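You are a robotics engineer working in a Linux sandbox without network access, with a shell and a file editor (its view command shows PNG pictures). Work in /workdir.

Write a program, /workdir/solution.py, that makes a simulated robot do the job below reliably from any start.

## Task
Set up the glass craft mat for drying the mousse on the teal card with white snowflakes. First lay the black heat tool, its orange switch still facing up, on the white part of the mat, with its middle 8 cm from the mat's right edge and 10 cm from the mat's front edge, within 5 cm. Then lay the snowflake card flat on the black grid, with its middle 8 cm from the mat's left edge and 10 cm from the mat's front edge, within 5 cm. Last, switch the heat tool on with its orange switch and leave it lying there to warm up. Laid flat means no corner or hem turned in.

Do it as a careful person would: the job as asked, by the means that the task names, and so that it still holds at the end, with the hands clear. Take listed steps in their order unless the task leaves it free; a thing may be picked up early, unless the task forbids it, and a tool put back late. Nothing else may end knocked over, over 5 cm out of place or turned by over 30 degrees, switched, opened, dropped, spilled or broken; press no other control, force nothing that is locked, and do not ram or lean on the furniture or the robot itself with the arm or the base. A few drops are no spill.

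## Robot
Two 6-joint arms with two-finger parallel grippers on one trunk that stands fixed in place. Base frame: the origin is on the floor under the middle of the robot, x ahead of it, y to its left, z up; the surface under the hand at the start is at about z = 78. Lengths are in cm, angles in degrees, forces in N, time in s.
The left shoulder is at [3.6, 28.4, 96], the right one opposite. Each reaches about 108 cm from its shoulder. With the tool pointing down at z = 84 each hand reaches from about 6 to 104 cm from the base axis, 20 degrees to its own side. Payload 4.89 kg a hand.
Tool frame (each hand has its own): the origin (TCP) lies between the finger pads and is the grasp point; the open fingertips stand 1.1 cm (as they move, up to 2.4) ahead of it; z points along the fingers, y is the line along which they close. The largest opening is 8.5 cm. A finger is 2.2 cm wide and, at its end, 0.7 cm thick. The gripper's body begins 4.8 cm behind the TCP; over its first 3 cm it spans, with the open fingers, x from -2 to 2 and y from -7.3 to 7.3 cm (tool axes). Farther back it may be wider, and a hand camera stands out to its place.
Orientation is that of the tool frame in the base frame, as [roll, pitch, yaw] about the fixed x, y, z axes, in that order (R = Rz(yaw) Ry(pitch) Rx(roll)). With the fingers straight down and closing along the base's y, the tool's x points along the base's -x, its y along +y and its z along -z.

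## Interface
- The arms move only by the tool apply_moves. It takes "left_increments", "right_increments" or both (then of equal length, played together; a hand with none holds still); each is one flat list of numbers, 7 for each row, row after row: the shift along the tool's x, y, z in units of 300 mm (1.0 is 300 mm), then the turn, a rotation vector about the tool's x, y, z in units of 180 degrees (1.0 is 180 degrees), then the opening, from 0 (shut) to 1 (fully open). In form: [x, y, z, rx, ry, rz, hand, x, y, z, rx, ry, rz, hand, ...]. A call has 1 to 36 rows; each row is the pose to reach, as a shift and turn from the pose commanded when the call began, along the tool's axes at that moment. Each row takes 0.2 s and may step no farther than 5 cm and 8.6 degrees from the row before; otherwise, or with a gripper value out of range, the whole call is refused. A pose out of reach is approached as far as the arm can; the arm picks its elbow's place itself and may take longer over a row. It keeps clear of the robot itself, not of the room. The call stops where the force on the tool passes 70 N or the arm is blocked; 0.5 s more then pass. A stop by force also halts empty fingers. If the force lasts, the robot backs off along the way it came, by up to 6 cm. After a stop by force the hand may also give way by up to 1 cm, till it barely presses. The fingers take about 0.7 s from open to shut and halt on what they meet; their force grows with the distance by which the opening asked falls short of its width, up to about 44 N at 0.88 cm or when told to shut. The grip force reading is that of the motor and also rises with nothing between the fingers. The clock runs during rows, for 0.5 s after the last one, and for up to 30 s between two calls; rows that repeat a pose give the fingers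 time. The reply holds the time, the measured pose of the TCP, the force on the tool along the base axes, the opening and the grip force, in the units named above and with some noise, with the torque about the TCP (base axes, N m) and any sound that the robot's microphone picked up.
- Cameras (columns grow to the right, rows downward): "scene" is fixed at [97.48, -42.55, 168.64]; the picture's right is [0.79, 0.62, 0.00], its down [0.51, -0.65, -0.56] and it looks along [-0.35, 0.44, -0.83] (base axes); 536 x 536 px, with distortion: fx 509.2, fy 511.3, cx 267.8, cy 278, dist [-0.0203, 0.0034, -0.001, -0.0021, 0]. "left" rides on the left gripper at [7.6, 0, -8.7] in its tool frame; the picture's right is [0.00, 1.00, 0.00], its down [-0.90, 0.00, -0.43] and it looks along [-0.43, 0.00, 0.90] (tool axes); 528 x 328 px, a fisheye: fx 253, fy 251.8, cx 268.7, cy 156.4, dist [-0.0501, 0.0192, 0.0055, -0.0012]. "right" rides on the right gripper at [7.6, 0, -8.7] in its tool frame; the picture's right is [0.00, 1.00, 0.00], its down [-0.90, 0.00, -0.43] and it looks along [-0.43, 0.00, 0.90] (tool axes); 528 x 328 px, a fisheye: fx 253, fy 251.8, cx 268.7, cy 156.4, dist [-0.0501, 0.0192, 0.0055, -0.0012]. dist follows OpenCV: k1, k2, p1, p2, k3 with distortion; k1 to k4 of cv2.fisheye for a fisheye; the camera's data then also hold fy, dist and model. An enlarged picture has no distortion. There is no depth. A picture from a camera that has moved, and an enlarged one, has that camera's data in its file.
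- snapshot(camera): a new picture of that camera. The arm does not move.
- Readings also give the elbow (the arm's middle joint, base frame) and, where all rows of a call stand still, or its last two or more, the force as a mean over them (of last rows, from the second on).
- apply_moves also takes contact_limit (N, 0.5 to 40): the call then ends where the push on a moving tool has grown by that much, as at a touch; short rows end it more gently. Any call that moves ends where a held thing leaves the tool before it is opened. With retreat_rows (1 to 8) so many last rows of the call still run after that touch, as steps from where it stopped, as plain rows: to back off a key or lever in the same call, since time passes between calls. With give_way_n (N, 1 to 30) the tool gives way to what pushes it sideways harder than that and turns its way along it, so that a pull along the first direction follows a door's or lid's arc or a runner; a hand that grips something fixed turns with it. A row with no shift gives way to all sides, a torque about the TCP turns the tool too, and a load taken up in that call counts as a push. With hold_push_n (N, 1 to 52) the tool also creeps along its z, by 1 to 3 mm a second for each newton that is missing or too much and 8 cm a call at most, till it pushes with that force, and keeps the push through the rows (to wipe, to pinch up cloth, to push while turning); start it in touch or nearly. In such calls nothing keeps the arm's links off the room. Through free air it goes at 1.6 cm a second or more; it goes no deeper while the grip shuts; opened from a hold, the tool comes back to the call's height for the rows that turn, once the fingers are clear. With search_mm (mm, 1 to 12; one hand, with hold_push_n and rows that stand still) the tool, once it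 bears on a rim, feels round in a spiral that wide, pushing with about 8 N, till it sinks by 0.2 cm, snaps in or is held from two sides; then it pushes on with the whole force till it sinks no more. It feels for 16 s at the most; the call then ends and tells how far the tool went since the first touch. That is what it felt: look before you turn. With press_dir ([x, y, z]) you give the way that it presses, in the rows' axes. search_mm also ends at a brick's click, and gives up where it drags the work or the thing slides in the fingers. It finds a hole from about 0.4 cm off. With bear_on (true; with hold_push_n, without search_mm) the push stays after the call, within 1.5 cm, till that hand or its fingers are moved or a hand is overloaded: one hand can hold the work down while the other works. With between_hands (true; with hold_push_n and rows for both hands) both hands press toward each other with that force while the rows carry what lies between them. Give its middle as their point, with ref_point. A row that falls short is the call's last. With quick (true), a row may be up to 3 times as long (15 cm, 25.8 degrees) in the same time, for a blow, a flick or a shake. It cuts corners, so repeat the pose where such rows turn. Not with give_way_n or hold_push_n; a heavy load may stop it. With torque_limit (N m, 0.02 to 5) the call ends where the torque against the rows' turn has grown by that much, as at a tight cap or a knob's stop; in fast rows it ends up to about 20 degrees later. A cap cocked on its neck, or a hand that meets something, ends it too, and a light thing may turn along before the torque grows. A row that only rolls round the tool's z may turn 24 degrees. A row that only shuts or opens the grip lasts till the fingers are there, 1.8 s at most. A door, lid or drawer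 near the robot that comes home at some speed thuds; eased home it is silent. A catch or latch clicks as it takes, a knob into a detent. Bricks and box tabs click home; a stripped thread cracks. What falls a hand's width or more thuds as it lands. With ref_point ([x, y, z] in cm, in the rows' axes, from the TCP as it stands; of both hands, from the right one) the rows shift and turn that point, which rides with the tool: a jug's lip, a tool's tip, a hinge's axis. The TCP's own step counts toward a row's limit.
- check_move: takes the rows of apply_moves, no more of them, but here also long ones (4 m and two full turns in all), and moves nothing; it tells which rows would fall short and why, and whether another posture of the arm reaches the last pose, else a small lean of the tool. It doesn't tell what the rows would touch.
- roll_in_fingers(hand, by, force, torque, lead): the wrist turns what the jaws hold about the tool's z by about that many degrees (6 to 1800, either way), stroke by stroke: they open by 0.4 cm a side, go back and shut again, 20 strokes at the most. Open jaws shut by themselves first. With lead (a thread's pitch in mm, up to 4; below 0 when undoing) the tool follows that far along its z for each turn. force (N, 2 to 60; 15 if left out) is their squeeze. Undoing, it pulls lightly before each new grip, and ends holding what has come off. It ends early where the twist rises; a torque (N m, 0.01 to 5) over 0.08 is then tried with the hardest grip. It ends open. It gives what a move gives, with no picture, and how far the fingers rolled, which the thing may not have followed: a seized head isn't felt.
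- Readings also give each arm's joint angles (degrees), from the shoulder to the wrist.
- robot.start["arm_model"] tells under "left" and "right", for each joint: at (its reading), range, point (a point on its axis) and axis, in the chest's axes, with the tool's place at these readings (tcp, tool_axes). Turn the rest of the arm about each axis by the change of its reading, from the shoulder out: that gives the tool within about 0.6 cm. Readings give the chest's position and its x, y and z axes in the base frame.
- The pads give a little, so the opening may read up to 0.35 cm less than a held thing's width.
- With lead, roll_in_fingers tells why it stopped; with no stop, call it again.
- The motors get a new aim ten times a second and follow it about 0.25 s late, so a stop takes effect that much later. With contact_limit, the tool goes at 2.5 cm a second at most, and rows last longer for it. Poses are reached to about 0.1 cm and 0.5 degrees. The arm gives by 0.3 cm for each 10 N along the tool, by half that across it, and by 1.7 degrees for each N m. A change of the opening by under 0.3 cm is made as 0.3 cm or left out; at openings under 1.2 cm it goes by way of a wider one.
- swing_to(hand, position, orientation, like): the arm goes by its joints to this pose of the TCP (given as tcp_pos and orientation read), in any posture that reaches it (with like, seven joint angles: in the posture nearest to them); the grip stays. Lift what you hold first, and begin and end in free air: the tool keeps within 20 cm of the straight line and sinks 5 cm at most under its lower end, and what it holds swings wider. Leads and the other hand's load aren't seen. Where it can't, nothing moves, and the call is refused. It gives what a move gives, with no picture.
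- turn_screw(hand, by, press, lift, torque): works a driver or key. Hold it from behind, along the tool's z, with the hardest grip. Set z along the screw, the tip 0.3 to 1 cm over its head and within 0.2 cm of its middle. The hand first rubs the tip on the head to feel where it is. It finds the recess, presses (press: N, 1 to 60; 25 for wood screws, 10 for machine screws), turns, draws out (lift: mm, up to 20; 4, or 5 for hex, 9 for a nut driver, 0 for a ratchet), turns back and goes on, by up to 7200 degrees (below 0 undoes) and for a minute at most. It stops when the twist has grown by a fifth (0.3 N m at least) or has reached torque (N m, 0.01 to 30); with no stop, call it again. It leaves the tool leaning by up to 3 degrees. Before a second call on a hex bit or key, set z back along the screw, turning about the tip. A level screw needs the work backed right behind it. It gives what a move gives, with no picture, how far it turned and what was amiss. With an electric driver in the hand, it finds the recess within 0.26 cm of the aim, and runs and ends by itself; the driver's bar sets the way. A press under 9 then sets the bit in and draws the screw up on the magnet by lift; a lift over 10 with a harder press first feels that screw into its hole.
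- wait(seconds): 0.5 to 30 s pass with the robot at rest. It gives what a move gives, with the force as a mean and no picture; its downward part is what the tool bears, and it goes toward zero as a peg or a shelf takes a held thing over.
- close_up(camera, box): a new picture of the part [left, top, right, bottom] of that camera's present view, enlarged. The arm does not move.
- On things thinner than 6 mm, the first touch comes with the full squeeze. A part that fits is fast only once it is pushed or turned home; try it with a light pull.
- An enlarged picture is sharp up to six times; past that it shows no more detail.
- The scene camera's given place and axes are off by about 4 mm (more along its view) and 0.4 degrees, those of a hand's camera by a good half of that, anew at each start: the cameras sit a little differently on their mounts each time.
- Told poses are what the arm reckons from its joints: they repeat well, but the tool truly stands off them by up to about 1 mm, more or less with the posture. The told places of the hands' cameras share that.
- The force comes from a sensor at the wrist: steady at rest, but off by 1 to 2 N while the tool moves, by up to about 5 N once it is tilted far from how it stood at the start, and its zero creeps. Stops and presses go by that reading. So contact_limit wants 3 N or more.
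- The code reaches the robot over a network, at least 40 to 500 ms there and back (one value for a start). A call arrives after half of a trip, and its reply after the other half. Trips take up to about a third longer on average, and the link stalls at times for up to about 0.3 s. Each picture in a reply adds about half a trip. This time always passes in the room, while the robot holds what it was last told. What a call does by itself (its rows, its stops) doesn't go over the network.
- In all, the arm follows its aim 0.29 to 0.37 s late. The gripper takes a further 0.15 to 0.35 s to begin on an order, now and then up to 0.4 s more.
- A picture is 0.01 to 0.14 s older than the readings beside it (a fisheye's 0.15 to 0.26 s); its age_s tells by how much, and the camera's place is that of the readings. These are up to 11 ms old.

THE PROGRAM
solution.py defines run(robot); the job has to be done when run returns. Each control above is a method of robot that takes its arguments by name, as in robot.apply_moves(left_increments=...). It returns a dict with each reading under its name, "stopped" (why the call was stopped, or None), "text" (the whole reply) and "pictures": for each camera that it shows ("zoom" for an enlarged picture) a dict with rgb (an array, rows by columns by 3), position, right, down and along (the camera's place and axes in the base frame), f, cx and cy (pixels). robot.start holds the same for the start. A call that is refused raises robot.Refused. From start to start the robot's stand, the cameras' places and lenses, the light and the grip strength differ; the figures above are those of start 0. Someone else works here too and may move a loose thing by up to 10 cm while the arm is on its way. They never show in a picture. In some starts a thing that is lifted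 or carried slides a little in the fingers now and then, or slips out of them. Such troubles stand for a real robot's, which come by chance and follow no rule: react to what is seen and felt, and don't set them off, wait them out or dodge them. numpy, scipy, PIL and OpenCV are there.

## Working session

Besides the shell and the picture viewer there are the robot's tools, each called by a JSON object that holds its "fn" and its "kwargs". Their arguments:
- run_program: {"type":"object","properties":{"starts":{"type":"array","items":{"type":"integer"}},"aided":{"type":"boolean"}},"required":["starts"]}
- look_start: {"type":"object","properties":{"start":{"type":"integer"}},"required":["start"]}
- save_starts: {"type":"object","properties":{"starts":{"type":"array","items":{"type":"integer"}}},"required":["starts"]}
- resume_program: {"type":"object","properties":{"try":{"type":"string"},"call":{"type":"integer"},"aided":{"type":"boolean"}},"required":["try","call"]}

Start 0 reads:
time_s: 0.0
left_tcp_pos: [56.89, 19.33, 116.44]
left_orientation: [-180.0, 0.0, 179.9]
left_wrist_force: [0.0, 0.0, 0.0]
left_ft_torque: [0.0, 0.0, 0.0]
left_width: 8.51
left_gripper_force: 0.0
left_joint angles: [10.1, 6.7, 0.0, 79.8, 86.4, 90.0, 10.0]
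left_elbow: [10.8, 40.42, 138.21]
right_tcp_pos: [51.65, -21.6, 119.32]
right_orientation: [180.0, -0.1, 179.9]
right_wrist_force: [0.0, 0.0, 0.0]
right_ft_torque: [0.0, 0.0, 0.0]
right_width: 8.51
right_gripper_force: 0.0
right_joint angles: [8.6, -0.8, 0.0, 83.4, 82.5, 90.0, 8.6]
right_elbow: [5.29, -41.4, 138.49]
chest position: [-0.0, -0.0, 95.99]
chest axes: [[1.0, -0.0004, 0.0], [0.0004, 1.0, 0.0], [0.0, 0.0, 1.0]]
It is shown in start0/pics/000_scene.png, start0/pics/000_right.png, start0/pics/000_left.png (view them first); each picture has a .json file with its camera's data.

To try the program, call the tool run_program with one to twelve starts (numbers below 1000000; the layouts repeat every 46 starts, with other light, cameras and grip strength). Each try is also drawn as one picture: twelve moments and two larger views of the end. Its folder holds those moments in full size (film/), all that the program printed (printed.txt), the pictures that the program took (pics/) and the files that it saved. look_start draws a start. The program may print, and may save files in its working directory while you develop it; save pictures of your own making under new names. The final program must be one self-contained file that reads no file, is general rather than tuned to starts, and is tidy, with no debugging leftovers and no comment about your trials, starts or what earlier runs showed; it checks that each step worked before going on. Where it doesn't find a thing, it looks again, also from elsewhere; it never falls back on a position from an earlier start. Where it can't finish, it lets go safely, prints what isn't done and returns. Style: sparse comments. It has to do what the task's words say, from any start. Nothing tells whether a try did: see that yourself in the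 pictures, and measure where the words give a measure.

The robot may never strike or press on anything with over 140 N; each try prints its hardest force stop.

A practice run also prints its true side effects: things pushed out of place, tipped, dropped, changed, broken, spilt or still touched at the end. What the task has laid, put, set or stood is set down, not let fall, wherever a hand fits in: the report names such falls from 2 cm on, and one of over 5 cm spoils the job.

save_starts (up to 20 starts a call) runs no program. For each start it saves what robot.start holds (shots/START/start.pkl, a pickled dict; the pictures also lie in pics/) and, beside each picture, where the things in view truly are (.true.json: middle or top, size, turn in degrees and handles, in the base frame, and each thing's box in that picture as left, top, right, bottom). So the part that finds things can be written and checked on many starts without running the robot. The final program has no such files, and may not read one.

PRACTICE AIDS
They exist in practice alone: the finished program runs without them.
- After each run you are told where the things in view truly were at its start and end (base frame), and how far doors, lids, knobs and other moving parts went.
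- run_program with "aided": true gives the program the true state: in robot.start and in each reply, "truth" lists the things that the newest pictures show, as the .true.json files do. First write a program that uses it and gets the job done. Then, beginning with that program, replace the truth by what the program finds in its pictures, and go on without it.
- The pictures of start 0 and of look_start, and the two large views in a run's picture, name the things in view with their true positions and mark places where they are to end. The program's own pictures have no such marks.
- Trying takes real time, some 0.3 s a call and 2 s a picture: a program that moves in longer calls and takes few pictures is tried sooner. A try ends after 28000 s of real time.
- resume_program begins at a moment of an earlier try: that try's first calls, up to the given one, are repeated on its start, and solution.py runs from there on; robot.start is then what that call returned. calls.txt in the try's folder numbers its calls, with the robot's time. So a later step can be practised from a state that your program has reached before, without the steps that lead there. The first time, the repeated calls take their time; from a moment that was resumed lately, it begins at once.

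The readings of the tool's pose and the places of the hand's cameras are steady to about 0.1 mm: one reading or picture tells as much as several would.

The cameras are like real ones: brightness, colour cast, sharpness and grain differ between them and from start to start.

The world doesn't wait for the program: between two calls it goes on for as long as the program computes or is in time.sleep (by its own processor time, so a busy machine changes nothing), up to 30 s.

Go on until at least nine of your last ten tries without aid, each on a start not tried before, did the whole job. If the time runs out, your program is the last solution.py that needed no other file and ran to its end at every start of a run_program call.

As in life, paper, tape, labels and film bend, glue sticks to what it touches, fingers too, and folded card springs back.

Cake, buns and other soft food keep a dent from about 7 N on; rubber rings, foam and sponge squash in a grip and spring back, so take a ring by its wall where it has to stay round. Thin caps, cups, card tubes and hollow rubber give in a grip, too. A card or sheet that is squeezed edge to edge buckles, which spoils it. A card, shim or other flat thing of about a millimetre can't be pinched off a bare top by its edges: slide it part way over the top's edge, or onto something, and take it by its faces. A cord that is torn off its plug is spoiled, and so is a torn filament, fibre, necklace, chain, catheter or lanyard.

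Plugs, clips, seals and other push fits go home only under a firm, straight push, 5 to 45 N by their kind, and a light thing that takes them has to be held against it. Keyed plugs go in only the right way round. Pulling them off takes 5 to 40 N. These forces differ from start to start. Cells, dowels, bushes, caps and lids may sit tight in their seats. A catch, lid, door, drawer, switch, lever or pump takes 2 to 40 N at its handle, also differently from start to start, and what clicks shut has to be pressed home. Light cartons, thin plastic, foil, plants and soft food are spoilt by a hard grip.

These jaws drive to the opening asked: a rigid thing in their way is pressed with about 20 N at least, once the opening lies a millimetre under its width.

```bash
cd /workdir; ls -laR . | head -50; cat start0/pics/*.json; nproc; python3 -V
```

```text
.:
total 16
drwxr-xr-x  4 agent agent 4096 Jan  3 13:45 .
drwxr-xr-x 22 root  root  4096 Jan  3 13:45 ..
drwxr-xr-x  2 agent agent 4096 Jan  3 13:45 pics
drwxr-xr-x  3 agent agent 4096 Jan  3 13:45 start0

./pics:
total 8
drwxr-xr-x 2 agent agent 4096 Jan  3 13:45 .
drwxr-xr-x 4 agent agent 4096 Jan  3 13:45 ..

./start0:
total 12
drwxr-xr-x 3 agent agent 4096 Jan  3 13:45 .
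drwxr-xr-x 4 agent agent 4096 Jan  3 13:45 ..
drwxr-xr-x 2 agent agent 4096 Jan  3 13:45 pics

./start0/pics:
total 1000
drwxr-xr-x 2 agent agent   4096 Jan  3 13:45 .
drwxr-xr-x 3 agent agent   4096 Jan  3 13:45 ..
-rw-r--r-- 1 agent agent    270 Jan  1  1970 000_left.json
-rw-r--r-- 1 agent agent 224620 Jan  1  1970 000_left.png
-rw-r--r-- 1 agent agent    273 Jan  1  1970 000_right.json
-rw-r--r-- 1 agent agent 277723 Jan  1  1970 000_right.png
-rw-r--r-- 1 agent agent    274 Jan  1  1970 000_scene.json
-rw-r--r-- 1 agent agent 497311 Jan  1  1970 000_scene.png
{"position": [49.31, 19.29, 125.14], "right": [0.0002, 1.0, 0.0004], "down": [0.9021, -0.0003, 0.4314], "along": [0.4314, 0.0004, -0.9021], "f": 253.0, "cx": 268.7, "cy": 156.4, "fy": 251.8, "dist": [-0.0501, 0.0192, 0.0055, -0.0012], "model": "fisheye", "age_s": 0.188}{"position": [44.03, -21.53, 128.01], "right": [0.0008, 1.0, -0.0003], "down": [0.9027, -0.0006, 0.4303], "along": [0.4303, -0.0006, -0.9027], "f": 253.0, "cx": 268.7, "cy": 156.4, "fy": 251.8, "dist": [-0.0501, 0.0192, 0.0055, -0.0012], "model": "fisheye", "age_s": 0.224}{"position": [97.48, -42.55, 168.64], "right": [0.7853, 0.6192, 0.0], "down": [0.5112, -0.6483, -0.5642], "along": [-0.3493, 0.443, -0.8256], "f": 509.2, "cx": 267.8, "cy": 278.0, "fy": 511.3, "dist": [-0.0203, 0.0034, -0.001, -0.0021, 0], "model": "radial", "age_s": 0.068}2
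Python 3.13.15
```

View /workdir/start0/pics/000_scene.png

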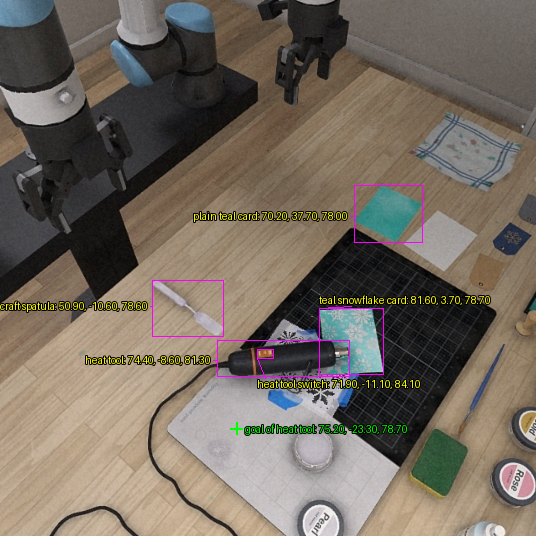

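View /workdir/start0/pics/000_right.png

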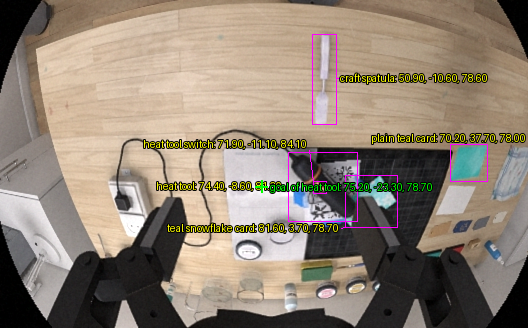

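View /workdir/start0/pics/000_left.png

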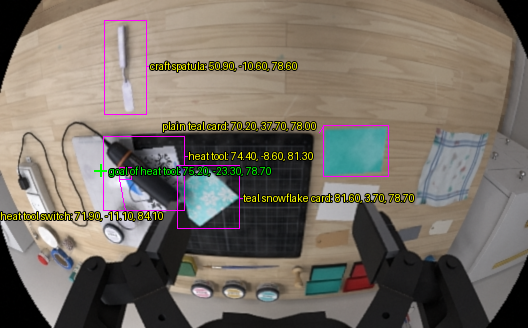

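{"fn": "save_starts", "kwargs": {"starts": [0,1,2,3,4,5,6,7,8,9,10,11,12,13,14,15,16,17,18,19]}}

```text
shots/0: start.pkl, pics/000_scene.true.json, pics/000_right.true.json, pics/000_left.true.json
shots/1: start.pkl, pics/000_scene.true.json, pics/000_right.true.json, pics/000_left.true.json
shots/2: start.pkl, pics/000_scene.true.json, pics/000_right.true.json, pics/000_left.true.json
shots/3: start.pkl, pics/000_scene.true.json, pics/000_right.true.json, pics/000_left.true.json
shots/4: start.pkl, pics/000_scene.true.json, pics/000_right.true.json, pics/000_left.true.json
shots/5: start.pkl, pics/000_scene.true.json, pics/000_right.true.json, pics/000_left.true.json
shots/6: start.pkl, pics/000_scene.true.json, pics/000_right.true.json, pics/000_left.true.json
shots/7: start.pkl, pics/000_scene.true.json, pics/000_right.true.json, pics/000_left.true.json
shots/8: start.pkl, pics/000_scene.true.json, pics/000_right.true.json, pics/000_left.true.json
shots/9: start.pkl, pics/000_scene.true.json, pics/000_right.true.json, pics/000_left.true.json
shots/10: start.pkl, pics/000_scene.true.json, pics/000_right.true.json, pics/000_left.true.json
shots/11: start.pkl, pics/000_scene.true.json, pics/000_right.true.json, pics/000_left.true.json
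shots/12: start.pkl, pics/000_scene.true.json, pics/000_right.true.json, pics/000_left.true.json
shots/13: start.pkl, pics/000_scene.true.json, pics/000_right.true.json, pics/000_left.true.json
shots/14: start.pkl, pics/000_scene.true.json, pics/000_right.true.json, pics/000_left.true.json
shots/15: start.pkl, pics/000_scene.true.json, pics/000_right.true.json, pics/000_left.true.json
shots/16: start.pkl, pics/000_scene.true.json, pics/000_right.true.json, pics/000_left.true.json
shots/17: start.pkl, pics/000_scene.true.json, pics/000_right.true.json, pics/000_left.true.json
shots/18: start.pkl, pics/000_scene.true.json, pics/000_right.true.json, pics/000_left.true.json
shots/19: start.pkl, pics/000_scene.true.json, pics/000_right.true.json, pics/000_left.true.json
```

{"fn": "look_start", "kwargs": {"start": 1}}

```text
time_s: 0.0
left_tcp_pos: [53.73, 16.1, 115.03]
left_orientation: [180.0, 0.0, -179.9]
left_wrist_force: [0.0, 0.0, 0.0]
left_ft_torque: [0.0, 0.0, 0.0]
left_width: 8.51
left_gripper_force: 0.0
left_joint angles: [14.2, 4.6, 0.0, 84.1, 88.7, 90.0, 14.3]
left_elbow: [9.19, 40.5, 138.39]
right_tcp_pos: [49.94, -25.39, 114.22]
right_orientation: [-180.0, 0.0, 179.9]
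right_wrist_force: [0.0, 0.0, 0.0]
right_ft_torque: [0.0, 0.0, 0.0]
right_width: 8.51
right_gripper_force: 0.0
right_joint angles: [4.2, -5.6, 0.0, 95.4, 89.8, 90.0, 4.2]
right_elbow: [1.79, -41.6, 138.29]
chest position: [0.02, -0.0, 95.99]
chest axes: [[1.0, -0.0004, 0.0], [0.0004, 1.0, 0.0], [0.0, 0.0, 1.0]]
pictures: runs/002_start1/pics/000_scene.png, runs/002_start1/pics/000_right.png, runs/002_start1/pics/000_left.png
```

```bash
cd /workdir; ls shots/0 shots/0/pics; cat shots/0/pics/000_scene.true.json; echo; cat shots/1/pics/000_left.true.json; python3 -c "
import pickle
d=pickle.load(open('shots/0/start.pkl','rb'))
for k,v in d.items():
    if k=='pictures':
        for c,p in v.items(): print(c,{a:(b if a!='rgb' else b.shape) for a,b in p.items()})
    else: print(k,repr(v))
"; pip list 2>/dev/null
```

```text
shots/0:
pics
start.pkl

shots/0/pics:
000_left.json
000_left.png
000_left.true.json
000_right.json
000_right.png
000_right.true.json
000_scene.json
000_scene.png
000_scene.true.json
{"time_s": 0.0, "things": [{"name": "heat tool", "centre": [74.4, -8.6, 81.3], "size": [24.4, 5.2, 5.2], "yaw": 45.0, "tilt": 0, "foot_top_z": [78.7, 83.9], "box": [217, 340, 349, 376]}, {"name": "white mixing field", "top": [75.2, -26.3, 78.7], "size": [10.0, 12.0], "yaw": -90.0}, {"name": "teal snowflake card", "centre": [81.6, 3.7, 78.7], "corners": [[90.2, 1.9, 78.7], [81.0, 12.5, 78.7], [72.9, 5.4, 78.7], [82.1, -5.1, 78.8]], "top_z": 78.8, "own_corners": [[72.9, 5.4, 78.7], [82.1, -5.1, 78.8], [90.2, 1.9, 78.7], [81.0, 12.5, 78.7]], "lies_open": 1.0, "box": [319, 308, 383, 374]}, {"name": "black grid", "top": [75.5, 20.7, 78.7], "size": [14.0, 17.0], "yaw": -90.0}, {"name": "heat tool switch", "centre": [71.9, -11.1, 84.1], "handles": [[71.9, -11.1, 84.5]], "moves":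 "turns", "axis": [-0.71, 0.71, 0.0], "pivot": [71.9, -11.1, 84.0], "now": -0.0, "shut_open": [0.0, 14.0], "box": [257, 349, 273, 358]}, {"name": "craft spatula", "centre": [50.9, -10.6, 78.6], "size": [18.9, 2.5, 1.3], "yaw": 0.0, "tilt": 0, "foot_top_z": [77.9, 79.2], "box": [152, 280, 223, 336]}, {"name": "plain teal card", "centre": [70.2, 37.7, 78.0], "corners": [[76.0, 31.1, 78.0], [75.1, 45.0, 78.0], [64.4, 44.4, 78.0], [65.2, 30.4, 78.0]], "top_z": 78.0, "own_corners": [[64.4, 44.4, 78.0], [65.2, 30.4, 78.0], [76.0, 31.1, 78.0], [75.1, 45.0, 78.0]], "lies_open": 1.0, "box": [354, 185, 422, 242]}]}
{"time_s": 0.0, "things": [{"name": "heat tool", "centre": [70.1, -8.4, 81.3], "size": [24.4, 5.2, 5.2], "yaw": 49.0, "tilt": 0, "foot_top_z": [78.7, 83.9], "box": [109, 132, 201, 207]}, {"name": "white mixing field", "top": [72.1, -26.1, 78.7], "size": [10.0, 12.0], "yaw": -86.0}, {"name": "teal snowflake card", "centre": [76.3, 4.3, 78.7], "corners": [[85.1, 3.2, 78.7], [75.1, 13.1, 78.7], [67.5, 5.5, 78.7], [77.5, -4.4, 78.8]], "top_z": 78.8, "own_corners": [[67.5, 5.5, 78.7], [77.5, -4.4, 78.8], [85.1, 3.2, 78.7], [75.1, 13.1, 78.7]], "lies_open": 1.0, "box": [189, 155, 256, 223]}, {"name": "black grid", "top": [69.1, 20.9, 78.7], "size": [14.0, 17.0], "yaw": -86.0}, {"name": "heat tool switch", "centre": [67.8, -11.1, 84.1], "handles": [[67.8, -11.1, 84.5]], "moves": "turns", "axis": [-0.76, 0.65, 0.0], "pivot": [67.8, -11.1, 84.0], "now": -0.0, "shut_open": [0.0, 14.0], "box": [128, 161, 141, 174]}, {"name": "craft spatula", "centre": [46.8, -12.1, 78.6], "size": [18.9, 2.5, 1.3], "yaw": 4.0, "tilt": 0, "foot_top_z": [77.9, 79.2], "box": [105, 10, 155, 108]}, {"name": "left tape strip", "centre": [69.7, -0.3, 78.9], "size": [2.9, 5.5, 0.3], "yaw": -86.0, "tilt": 0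, "foot_top_z": [78.6, 79.1], "box": [186, 155, 199, 176]}, {"name": "wire stand", "centre": [74.3, -10.5, 81.3], "handles": [[74.4, -11.7, 83.5]], "moves": "turns", "axis": [0.0, 0.0, 1.0], "pivot": [74.6, -6.3, 81.3], "now": 0.0, "shut_open": [0.0, 65.0], "box": [139, 179, 165, 202]}, {"name": "plain teal card", "centre": [62.5, 37.5, 78.0], "corners": [[68.8, 31.2, 78.0], [66.9, 45.1, 78.0], [56.2, 43.7, 78.0], [58.1, 29.8, 78.0]], "top_z": 78.0, "own_corners": [[56.2, 43.7, 78.0], [58.1, 29.8, 78.0], [68.8, 31.2, 78.0], [66.9, 45.1, 78.0]], "lies_open": 1.0, "box": [341, 100, 405, 159]}, {"name": "right tape strip", "centre": [74.5, -13.6, 78.9], "size": [4.1, 6.1, 0.3], "yaw": -86.0, "tilt": 0, "foot_top_z": [78.6, 79.1], "box": [134, 173, 154, 194]}]}stopped None
text 'time_s: 0.0\nleft_tcp_pos: [56.89, 19.33, 116.44]\nleft_orientation: [-180.0, 0.0, 179.9]\nleft_wrist_force: [0.0, 0.0, 0.0]\nleft_ft_torque: [0.0, 0.0, 0.0]\nleft_width: 8.51\nleft_gripper_force: 0.0\nleft_joint angles: [10.1, 6.7, 0.0, 79.8, 86.4, 90.0, 10.0]\nleft_elbow: [10.8, 40.42, 138.21]\nright_tcp_pos: [51.65, -21.6, 119.32]\nright_orientation: [180.0, -0.1, 179.9]\nright_wrist_force: [0.0, 0.0, 0.0]\nright_ft_torque: [0.0, 0.0, 0.0]\nright_width: 8.51\nright_gripper_force: 0.0\nright_joint angles: [8.6, -0.8, 0.0, 83.4, 82.5, 90.0, 8.6]\nright_elbow: [5.29, -41.4, 138.49]\nchest position: [-0.0, -0.0, 95.99]\nchest axes: [[1.0, -0.0004, 0.0], [0.0004, 1.0, 0.0], [0.0, 0.0, 1.0]]'
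time_s 0.0
left_tcp_pos [56.89, 19.33, 116.44]
left_orientation [-180.0, 0.0, 179.9]
left_wrist_force [0.0, 0.0, 0.0]
left_ft_torque [0.0, 0.0, 0.0]
left_width 8.51
left_gripper_force 0.0
left_joint angles [10.1, 6.7, 0.0, 79.8, 86.4, 90.0, 10.0]
left_elbow [10.8, 40.42, 138.21]
right_tcp_pos [51.65, -21.6, 119.32]
right_orientation [180.0, -0.1, 179.9]
right_wrist_force [0.0, 0.0, 0.0]
right_ft_torque [0.0, 0.0, 0.0]
right_width 8.51
right_gripper_force 0.0
right_joint angles [8.6, -0.8, 0.0, 83.4, 82.5, 90.0, 8.6]
right_elbow [5.29, -41.4, 138.49]
chest position [-0.0, -0.0, 95.99]
chest axes [[1.0, -0.0004, 0.0], [0.0004, 1.0, 0.0], [0.0, 0.0, 1.0]]
scene {'position': array([ 97.48, -42.55, 168.64]), 'right': array([0.7853, 0.6192, 0.    ]), 'down': array([ 0.5112, -0.6483, -0.5642]), 'along': array([-0.3493,  0.443 , -0.8256]), 'f': 509.2, 'cx': 267.8, 'cy': 278.0, 'fy': 511.3, 'dist': array([-0.0203,  0.0034, -0.001 , -0.0021,  0.    ]), 'model': 'radial', 'age_s': 0.068, 'rgb': (536, 536, 3)}
right {'position': array([ 44.03, -21.53, 128.01]), 'right': array([ 8.e-04,  1.e+00, -3.e-04]), 'down': array([ 9.027e-01, -6.000e-04,  4.303e-01]), 'along': array([ 4.303e-01, -6.000e-04, -9.027e-01]), 'f': 253.0, 'cx': 268.7, 'cy': 156.4, 'fy': 251.8, 'dist': array([-0.0501,  0.0192,  0.0055, -0.0012]), 'model': 'fisheye', 'age_s': 0.224, 'rgb': (328, 528, 3)}
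left {'position': array([ 49.31,  19.29, 125.14]), 'right': array([2.e-04, 1.e+00, 4.e-04]), 'down': array([ 9.021e-01, -3.000e-04,  4.314e-01]), 'along': array([ 4.314e-01,  4.000e-04, -9.021e-01]), 'f': 253.0, 'cx': 268.7, 'cy': 156.4, 'fy': 251.8, 'dist': array([-0.0501,  0.0192,  0.0055, -0.0012]), 'model': 'fisheye', 'age_s': 0.188, 'rgb': (328, 528, 3)}
arm_model {'left': {'at': [10.08, 6.67, 0.0, 79.79, 86.41, 90.01, 10.04], 'range': [[-170.0, 170.0], [-95.0, 112.0], [0.0, 0.0], [2.0, 164.0], [-66.0, 273.0], [-170.0, 170.0], [-175.0, 175.0]], 'point': [[6.0, 42.0, 0.0], [3.59, 28.41, 0.0], [3.59, 28.41, 0.0], [10.73, 40.45, 42.21], [49.26, 33.6, 44.64], [47.03, 21.1, 44.64], [56.87, 19.35, 34.63]], 'axis': [[0.0, 0.0, -1.0], [0.175, 0.9846, 0.0], [0.0, 0.0, 0.0], [0.175, 0.9846, 0.0], [-0.175, -0.9846, 0.0], [0.9846, -0.175, -0.0008], [0.0007, -0.0003, 1.0]], 'slides': [False, False, False, False, False, False, False], 'tcp': [56.86, 19.36, 20.42], 'tool_axes': [[-1.0, 0.0006, 0.0007], [0.0006, 1.0, 0.0003], [-0.0007, 0.0003, -1.0]]}, 'right': {'at': [8.57, -0.84, 0.0, 83.44, 82.49, 90.03, 8.64], 'range': [[-170.0, 170.0], [-95.0, 112.0], [0.0, 0.0], [2.0, 164.0], [-66.0, 273.0], [-170.0, 170.0], [-175.0, 175.0]], 'point': [[6.0, -42.0, 0.0], [3.94, -28.35, 0.0], [3.94, -28.35, 0.0], [5.28, -41.4, 42.5], [43.72, -35.61, 47.54], [41.83, -23.05, 47.54], [51.7, -21.56, 37.52]], 'axis': [[0.0, 0.0, 1.0], [-0.1491, 0.9888, 0.0], [0.0, 0.0, 0.0], [-0.1491, 0.9888, 0.0], [0.1491, -0.9888, 0.0], [-0.9888, -0.1491, 0.0019], [-0.0019, -0.0007, -1.0]], 'slides': [False, False, False, False, False, False, False], 'tcp': [51.67, -21.57, 23.32], 'tool_axes': [[-1.0, 0.0012, 0.0019], [0.0012, 1.0, -0.0007], [-0.0019, -0.0007, -1.0]]}}
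```

{"fn": "save_starts", "kwargs": {"starts": [20,21,22,23,24,25,26,27,28,29,30,31,32,33,34,35]}}

```text
shots/20: start.pkl, pics/000_scene.true.json, pics/000_right.true.json, pics/000_left.true.json
shots/21: start.pkl, pics/000_scene.true.json, pics/000_right.true.json, pics/000_left.true.json
shots/22: start.pkl, pics/000_scene.true.json, pics/000_right.true.json, pics/000_left.true.json
shots/23: start.pkl, pics/000_scene.true.json, pics/000_right.true.json, pics/000_left.true.json
shots/24: start.pkl, pics/000_scene.true.json, pics/000_right.true.json, pics/000_left.true.json
shots/25: start.pkl, pics/000_scene.true.json, pics/000_right.true.json, pics/000_left.true.json
shots/26: start.pkl, pics/000_scene.true.json, pics/000_right.true.json, pics/000_left.true.json
shots/27: start.pkl, pics/000_scene.true.json, pics/000_right.true.json, pics/000_left.true.json
shots/28: start.pkl, pics/000_scene.true.json, pics/000_right.true.json, pics/000_left.true.json
shots/29: start.pkl, pics/000_scene.true.json, pics/000_right.true.json, pics/000_left.true.json
shots/30: start.pkl, pics/000_scene.true.json, pics/000_right.true.json, pics/000_left.true.json
shots/31: start.pkl, pics/000_scene.true.json, pics/000_right.true.json, pics/000_left.true.json
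shots/32: start.pkl, pics/000_scene.true.json, pics/000_right.true.json, pics/000_left.true.json
shots/33: start.pkl, pics/000_scene.true.json, pics/000_right.true.json, pics/000_left.true.json
shots/34: start.pkl, pics/000_scene.true.json, pics/000_right.true.json, pics/000_left.true.json
shots/35: start.pkl, pics/000_scene.true.json, pics/000_right.true.json, pics/000_left.true.json
```

```bash
cd /workdir; mkdir -p dev; cat > dev/mont.py <<'E'
import pickle,numpy as np,cv2,json,sys
def mont(ims,cols):
    h,w=ims[0].shape[:2]
    ims=list(ims)
    while len(ims)%cols: ims.append(np.zeros_like(ims[0]))
    return np.vstack([np.hstack(ims[i:i+cols]) for i in range(0,len(ims),cols)])
if __name__=='__main__':
  for b in range(3):
    ims=[]
    for s in range(b*12,b*12+12):
        d=pickle.load(open(f'shots/{s}/start.pkl','rb'))
        im=cv2.resize(d['pictures']['scene']['rgb'][...,::-1].copy(),(480,480),interpolation=cv2.INTER_AREA)
        cv2.putText(im,str(s),(5,25),0,0.9,(0,255,255),2)
        ims.append(im)
    cv2.imwrite(f'dev/m{b}.png',mont(ims,4))
E
python3 dev/mont.py
python3 - <<'E'
import json,pickle,numpy as np
for s in range(36):
    T={}
    for c in ['scene','left','right']:
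        for t in json.load(open(f'/workdir/shots/{s}/pics/000_{c}.true.json'))['things']: T[t['name']]=t
    d=pickle.load(open(f'/workdir/shots/{s}/start.pkl','rb'))
    h=T['heat tool'];c=T['teal snowflake card'];w=T.get('white mixing field');g=T.get('black grid')
    oc=np.array(c['own_corners']); e=oc[1]-oc[0]
    print(s,'tool',h['centre'],h['yaw'],h['size'],'card',c['centre'],round(np.degrees(np.arctan2(e[1],e[0]))),c['top_z'],'W',w['top'],w['yaw'],'G',g and g['top'],'P',T['plain teal card']['centre'][:2],d['pictures']['scene']['position'])
names=set()
for s in range(36):
    for c in ['scene','left','right']:
        for t in json.load(open(f'/workdir/shots/{s}/pics/000_{c}.true.json'))['things']: names.add(t['name'])
print(names)
E
```

```text
0 tool [74.4, -8.6, 81.3] 45.0 [24.4, 5.2, 5.2] card [81.6, 3.7, 78.7] -49 78.8 W [75.2, -26.3, 78.7] -90.0 G [75.5, 20.7, 78.7] P [70.2, 37.7] [ 97.48 -42.55 168.64]
1 tool [70.1, -8.4, 81.3] 49.0 [24.4, 5.2, 5.2] card [76.3, 4.3, 78.7] -45 78.8 W [72.1, -26.1, 78.7] -86.0 G [69.1, 20.9, 78.7] P [62.5, 37.5] [105.34 -28.54 169.97]
2 tool [77.8, -8.3, 81.3] 50.0 [24.4, 5.2, 5.2] card [84.0, 4.5, 78.7] -44 78.8 W [80.0, -25.9, 78.7] -86.0 G [76.6, 20.9, 78.7] P [69.9, 37.5] [102.55  86.57 185.51]
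3 tool [76.7, -8.0, 81.3] 48.0 [24.4, 5.2, 5.2] card [83.1, 4.7, 78.7] -46 78.8 W [78.5, -25.6, 78.7] -87.0 G [76.1, 21.3, 78.7] P [69.8, 38.0] [ 94.55  63.35 159.91]
4 tool [75.4, -4.2, 81.3] 49.0 [24.4, 5.2, 5.2] card [81.6, 8.6, 78.7] -45 78.8 W [77.4, -21.8, 78.7] -86.0 G [74.4, 25.1, 78.7] P [67.8, 41.7] [ 78.14 -52.41 164.28]Traceback (most recent call last):
  File "<stdin>", line 9, in <module>
KeyError: 'plain teal card'
```

View /workdir/dev/m0.png

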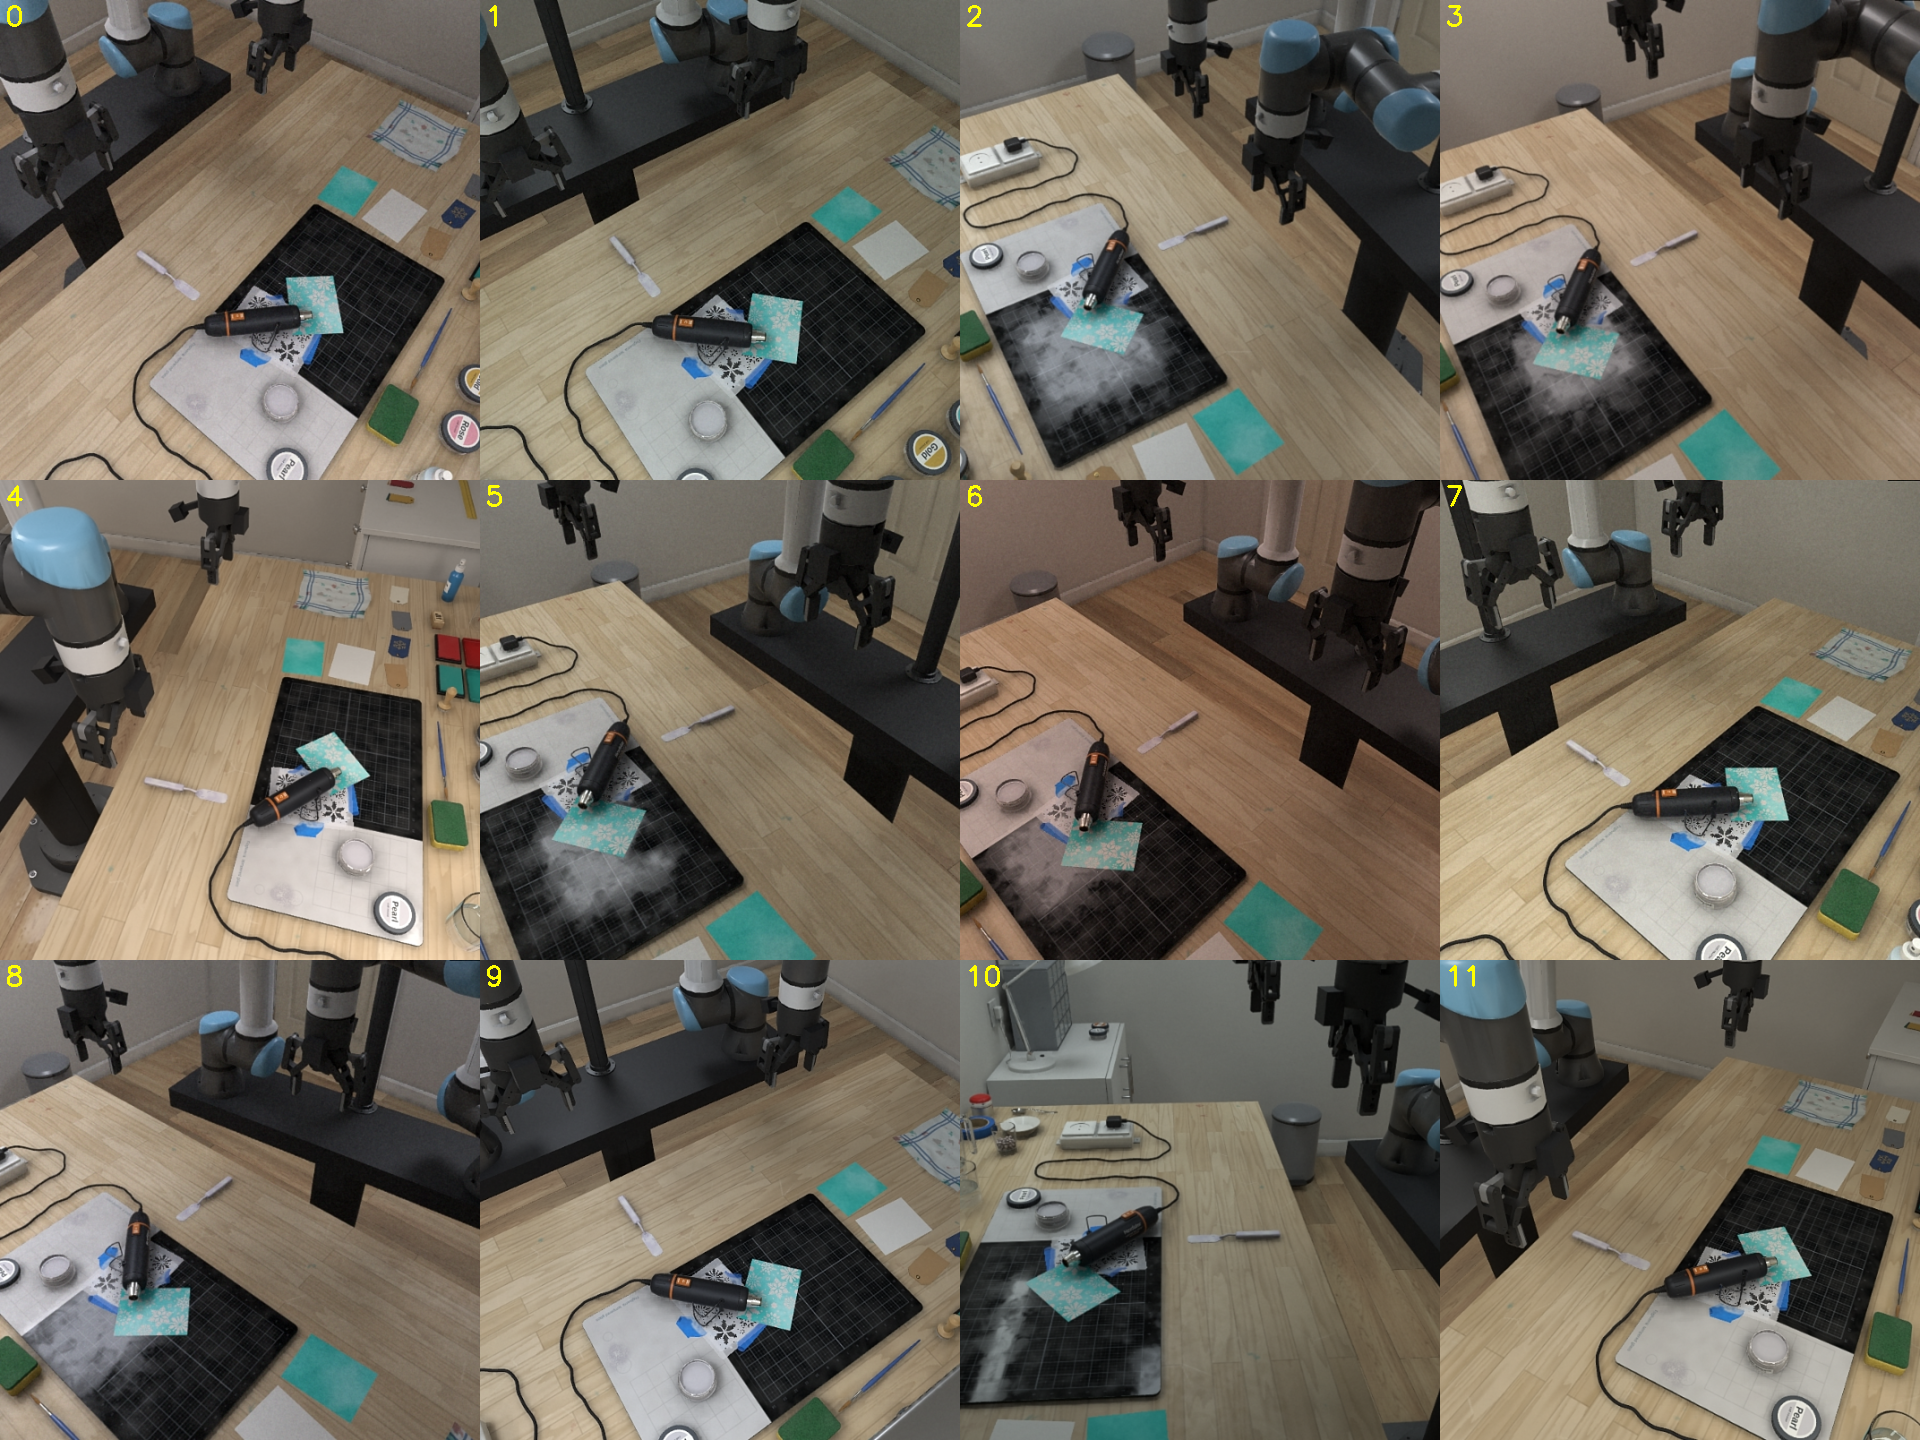

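```bash
cd /workdir; python3 - <<'E'
import json,pickle,numpy as np
names=set()
for s in range(36):
    T={}
    for c in ['scene','left','right']:
        for t in json.load(open(f'/workdir/shots/{s}/pics/000_{c}.true.json'))['things']: T[t['name']]=t
    names|=set(T)
    d=pickle.load(open(f'/workdir/shots/{s}/start.pkl','rb'))
    h=T['heat tool'];c=T['teal snowflake card'];w=T.get('white mixing field');g=T.get('black grid')
    oc=np.array(c['own_corners']); e=oc[1]-oc[0]
    W=np.array(w['top'][:2]);G=np.array(g['top'][:2]); u=(G-W)/np.linalg.norm(G-W); v=np.array([u[1],-u[0]])
    rel=lambda p:np.round([(np.array(p[:2])-W)@v,(np.array(p[:2])-W)@u],1).tolist()
    ya=np.degrees(np.arctan2(v[1],v[0]))
    print(s,'W',w['top'],round(ya,1),round(np.linalg.norm(G-W),1),'tool',rel(h['centre']),round(h['yaw']-ya),'card',rel(c['centre']),round(np.degrees(np.arctan2(e[1],e[0]))-ya),'P',rel(T['plain teal card']['centre']) if 'plain teal card' in T else None,d['pictures']['scene']['position'].round(),d['left_tcp_pos'],d['right_tcp_pos'])
print(names)
E
```

```text
0 W [75.2, -26.3, 78.7] -0.4 47.0 tool [-0.9, 17.7] 45 card [6.2, 30.0] -48 P [-5.4, 64.0] [ 97. -43. 169.] [56.89, 19.33, 116.44] [51.65, -21.6, 119.32]
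1 W [72.1, -26.1, 78.7] 3.7 47.1 tool [-0.9, 17.8] 45 card [6.1, 30.1] -48 P [-5.5, 64.1] [105. -29. 170.] [53.73, 16.1, 115.03] [49.94, -25.39, 114.22]
2 W [80.0, -25.9, 78.7] 4.2 46.9 tool [-0.9, 17.7] 46 card [6.2, 30.0] -48 P [-5.5, 64.0] [103.  87. 186.] [56.55, 20.85, 115.54] [52.69, -19.0, 110.23]
3 W [78.5, -25.6, 78.7] 2.9 47.0 tool [-0.9, 17.7] 45 card [6.1, 30.0] -49 P [-5.4, 64.0] [ 95.  63. 160.] [52.53, 19.52, 114.25] [51.75, -21.6, 119.59]
4 W [77.4, -21.8, 78.7] 3.7 47.0 tool [-0.9, 17.7] 45 card [6.1, 30.1] -48 P [-5.5, 64.0] [ 78. -52. 164.] [50.37, 24.5, 112.74] [51.87, -21.17, 114.67]
5 W [68.7, -38.1, 78.7] -4.6 47.1 tool [-0.9, 17.8] 46 card [6.2, 30.1] -48 P None [ 97.  52. 156.] [45.67, 12.78, 119.11] [57.14, -42.65, 115.06]
6 W [80.4, -26.8, 78.7] 4.0 47.0 tool [-0.9, 17.7] 45 card [6.1, 30.0] -48 P None [104.  56. 162.] [53.14, 27.0, 120.47] [51.06, -23.12, 119.84]
7 W [78.9, -25.3, 78.7] 3.4 47.0 tool [-0.8, 17.7] 46 card [6.2, 30.1] -48 P None [118. -51. 149.] [52.99, 18.28, 116.49] [52.53, -19.55, 115.57]
8 W [71.1, -34.9, 78.7] -6.7 47.0 tool [-0.9, 17.7] 46 card [6.2, 30.0] -48 P None [115.  37. 160.] [46.55, 8.89, 114.89] [57.64, -34.2, 113.59]
9 W [71.8, -30.9, 78.7] 0.9 47.0 tool [-0.9, 17.7] 45 card [6.1, 30.1] -48 P [-5.5, 64.0] [110. -33. 168.] [52.8, 18.95, 109.82] [48.92, -27.32, 118.91]
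10 W [77.0, -35.3, 78.7] -4.5 46.9 tool [-0.9, 17.7] 46 card [6.1, 30.1] -49 P None [ 73.  74. 144.] [45.95, 11.65, 119.31] [48.13, -28.71, 119.94]
11 W [72.3, -36.4, 78.7] -5.7 46.9 tool [-1.0, 17.7] 46 card [6.1, 30.1] -49 P [-5.5, 64.0] [ 88. -74. 152.] [61.71, 21.9, 110.44] [55.85, -41.58, 111.49]
12 W [77.6, -20.9, 78.7] 4.0 47.0 tool [-0.9, 17.8] 45 card [6.2, 30.1] -48 P [-5.4, 64.0] [109.  64. 153.] [52.31, 20.07, 112.8] [51.49, -22.11, 119.84]
13 W [72.3, -26.7, 78.7] 2.7 47.0 tool [-0.9, 17.7] 45 card [6.1, 30.0] -49 P [-5.6, 63.9] [ 80.  72. 153.] [50.26, 24.81, 118.53] [51.85, -21.3, 116.31]
14 W [74.8, -39.0, 78.7] -5.4 47.0 tool [-0.9, 17.7] 45 card [6.1, 30.1] -48 P None [ 90.  57. 158.] [47.02, 5.93, 113.09] [63.26, -38.66, 111.45]
15 W [74.2, -32.1, 78.7] -1.3 47.0 tool [-0.9, 17.8] 45 card [6.2, 30.1] -48 P [-5.5, 64.0] [111.  57. 199.] [52.9, 18.31, 116.46] [51.7, -21.64, 109.98]
16 W [74.4, -22.8, 78.7] 3.4 47.1 tool [-0.9, 17.8] 46 card [6.1, 30.1] -48 P [-5.6, 64.0] [ 95.  59. 163.] [55.68, 27.71, 111.7] [53.58, -16.46, 115.69]
17 W [68.9, -35.3, 78.7] -4.5 46.9 tool [-0.9, 17.7] 46 card [6.1, 30.1] -49 P [-5.5, 64.0] [107.  23. 172.] [58.94, 18.99, 112.06] [53.47, -37.1, 119.85]
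18 W [74.9, -39.5, 78.7] -6.8 47.0 tool [-0.9, 17.7] 46 card [6.1, 30.0] -48 P None [120.  43. 151.] [45.82, 12.1, 118.26] [57.55, -36.83, 118.14]
19 W [75.0, -25.6, 78.7] 3.7 47.0 tool [-0.9, 17.7] 45 card [6.2, 30.1] -49 P [-5.4, 64.0] [108.  55. 158.] [54.91, 22.98, 116.6] [61.47, -22.53, 111.66]
20 W [76.0, -30.7, 78.7] -2.6 47.0 tool [-0.9, 17.7] 46 card [6.2, 30.1] -49 P None [114.  48. 157.] [53.09, 17.92, 115.75] [63.38, -25.05, 110.15]
21 W [71.3, -31.3, 78.7] -0.9 47.0 tool [-0.9, 17.7] 46 card [6.2, 30.0] -49 P [-5.5, 63.9] [ 92.  83. 186.] [51.51, 22.23, 116.84] [57.33, -26.25, 110.76]
22 W [82.1, -23.2, 78.7] 6.0 47.0 tool [-0.9, 17.7] 45 card [6.2, 30.0] -49 P [-5.4, 64.0] [ 94. -46. 168.] [53.75, 28.75, 114.47] [53.21, -17.64, 111.36]
23 W [75.8, -29.6, 78.7] 0.6 47.0 tool [-0.9, 17.7] 45 card [6.1, 30.1] -49 P [-5.5, 64.1] [101. 102. 162.] [51.47, 22.31, 111.68] [49.73, -25.84, 116.04]
24 W [78.1, -21.0, 78.7] 3.7 47.0 tool [-0.9, 17.7] 45 card [6.1, 30.1] -48 P None [101. -45. 162.] [52.53, 19.67, 116.72] [52.03, -20.84, 116.65]
25 W [72.3, -31.0, 78.7] 1.2 47.0 tool [-0.9, 17.7] 46 card [6.1, 30.1] -48 P None [ 29. -70. 144.] [52.16, 20.32, 119.27] [51.99, -21.09, 117.94]
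26 W [78.6, -30.0, 78.7] -0.5 47.0 tool [-0.9, 17.7] 45 card [6.1, 30.1] -48 P None [ 87.  64. 159.] [53.74, 16.31, 116.74] [55.82, -34.51, 116.39]
27 W [74.1, -33.6, 78.7] -2.1 47.0 tool [-0.9, 17.8] 45 card [6.1, 30.1] -49 P [-5.5, 64.0] [ 95.  45. 169.] [52.48, 19.53, 110.3] [62.22, -38.74, 110.26]
28 W [70.8, -33.6, 78.7] -1.8 47.0 tool [-0.9, 17.7] 46 card [6.2, 30.0] -48 P None [103.  40. 166.] [45.97, 11.71, 118.52] [45.91, -32.1, 119.28]
29 W [82.6, -21.5, 78.7] 6.4 47.0 tool [-0.9, 17.7] 46 card [6.2, 30.1] -49 P [-5.6, 64.0] [104.  67. 156.] [61.59, 30.11, 110.6] [53.06, -18.08, 115.72]
30 W [70.8, -35.9, 78.7] -4.5 47.0 tool [-0.9, 17.7] 46 card [6.2, 30.1] -49 P None [112.  90. 163.] [45.75, 12.51, 118.51] [53.4, -26.39, 113.08]
31 W [72.7, -31.8, 78.7] 1.0 47.0 tool [-0.9, 17.7] 45 card [6.1, 30.1] -48 P [-5.5, 64.0] [102. -62. 153.] [52.64, 19.27, 111.62] [48.7, -27.76, 116.29]
32 W [76.5, -38.5, 78.7] -5.7 47.0 tool [-0.9, 17.8] 46 card [6.2, 30.1] -49 P None [ 94.  59. 154.] [46.87, 7.02, 113.47] [48.3, -28.44, 117.33]
33 W [74.2, -27.6, 78.7] 3.2 47.1 tool [-0.9, 17.8] 46 card [6.2, 30.1] -49 P [-5.6, 64.0] [ 84.  49. 173.] [53.55, 16.48, 114.9] [56.13, -25.6, 111.8]
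34 W [71.5, -32.3, 78.7] -1.2 47.0 tool [-0.9, 17.7] 45 card [6.2, 30.0] -48 P [-5.6, 64.0] [ 52.  73. 147.] [54.62, 12.73, 113.05] [50.85, -23.56, 112.3]
35 W [74.4, -39.2, 78.7] -5.9 46.9 tool [-0.9, 17.7] 46 card [6.2, 30.1] -49 P [-5.5, 64.0] [ 91. -65. 164.] [54.76, 11.91, 110.41] [54.18, -38.73, 112.26]
{'left tape strip', 'craft spatula', 'wire stand', 'heat tool switch', 'heat tool', 'pearl mousse jar', 'black grid', 'white card', 'right tape strip', 'teal snowflake card', 'heat tool cord', 'snowflake stencil', 'heat tool plug', 'plain teal card', 'far tape strip', 'glass craft mat', 'pearl jar lid', 'white mixing field'}
```

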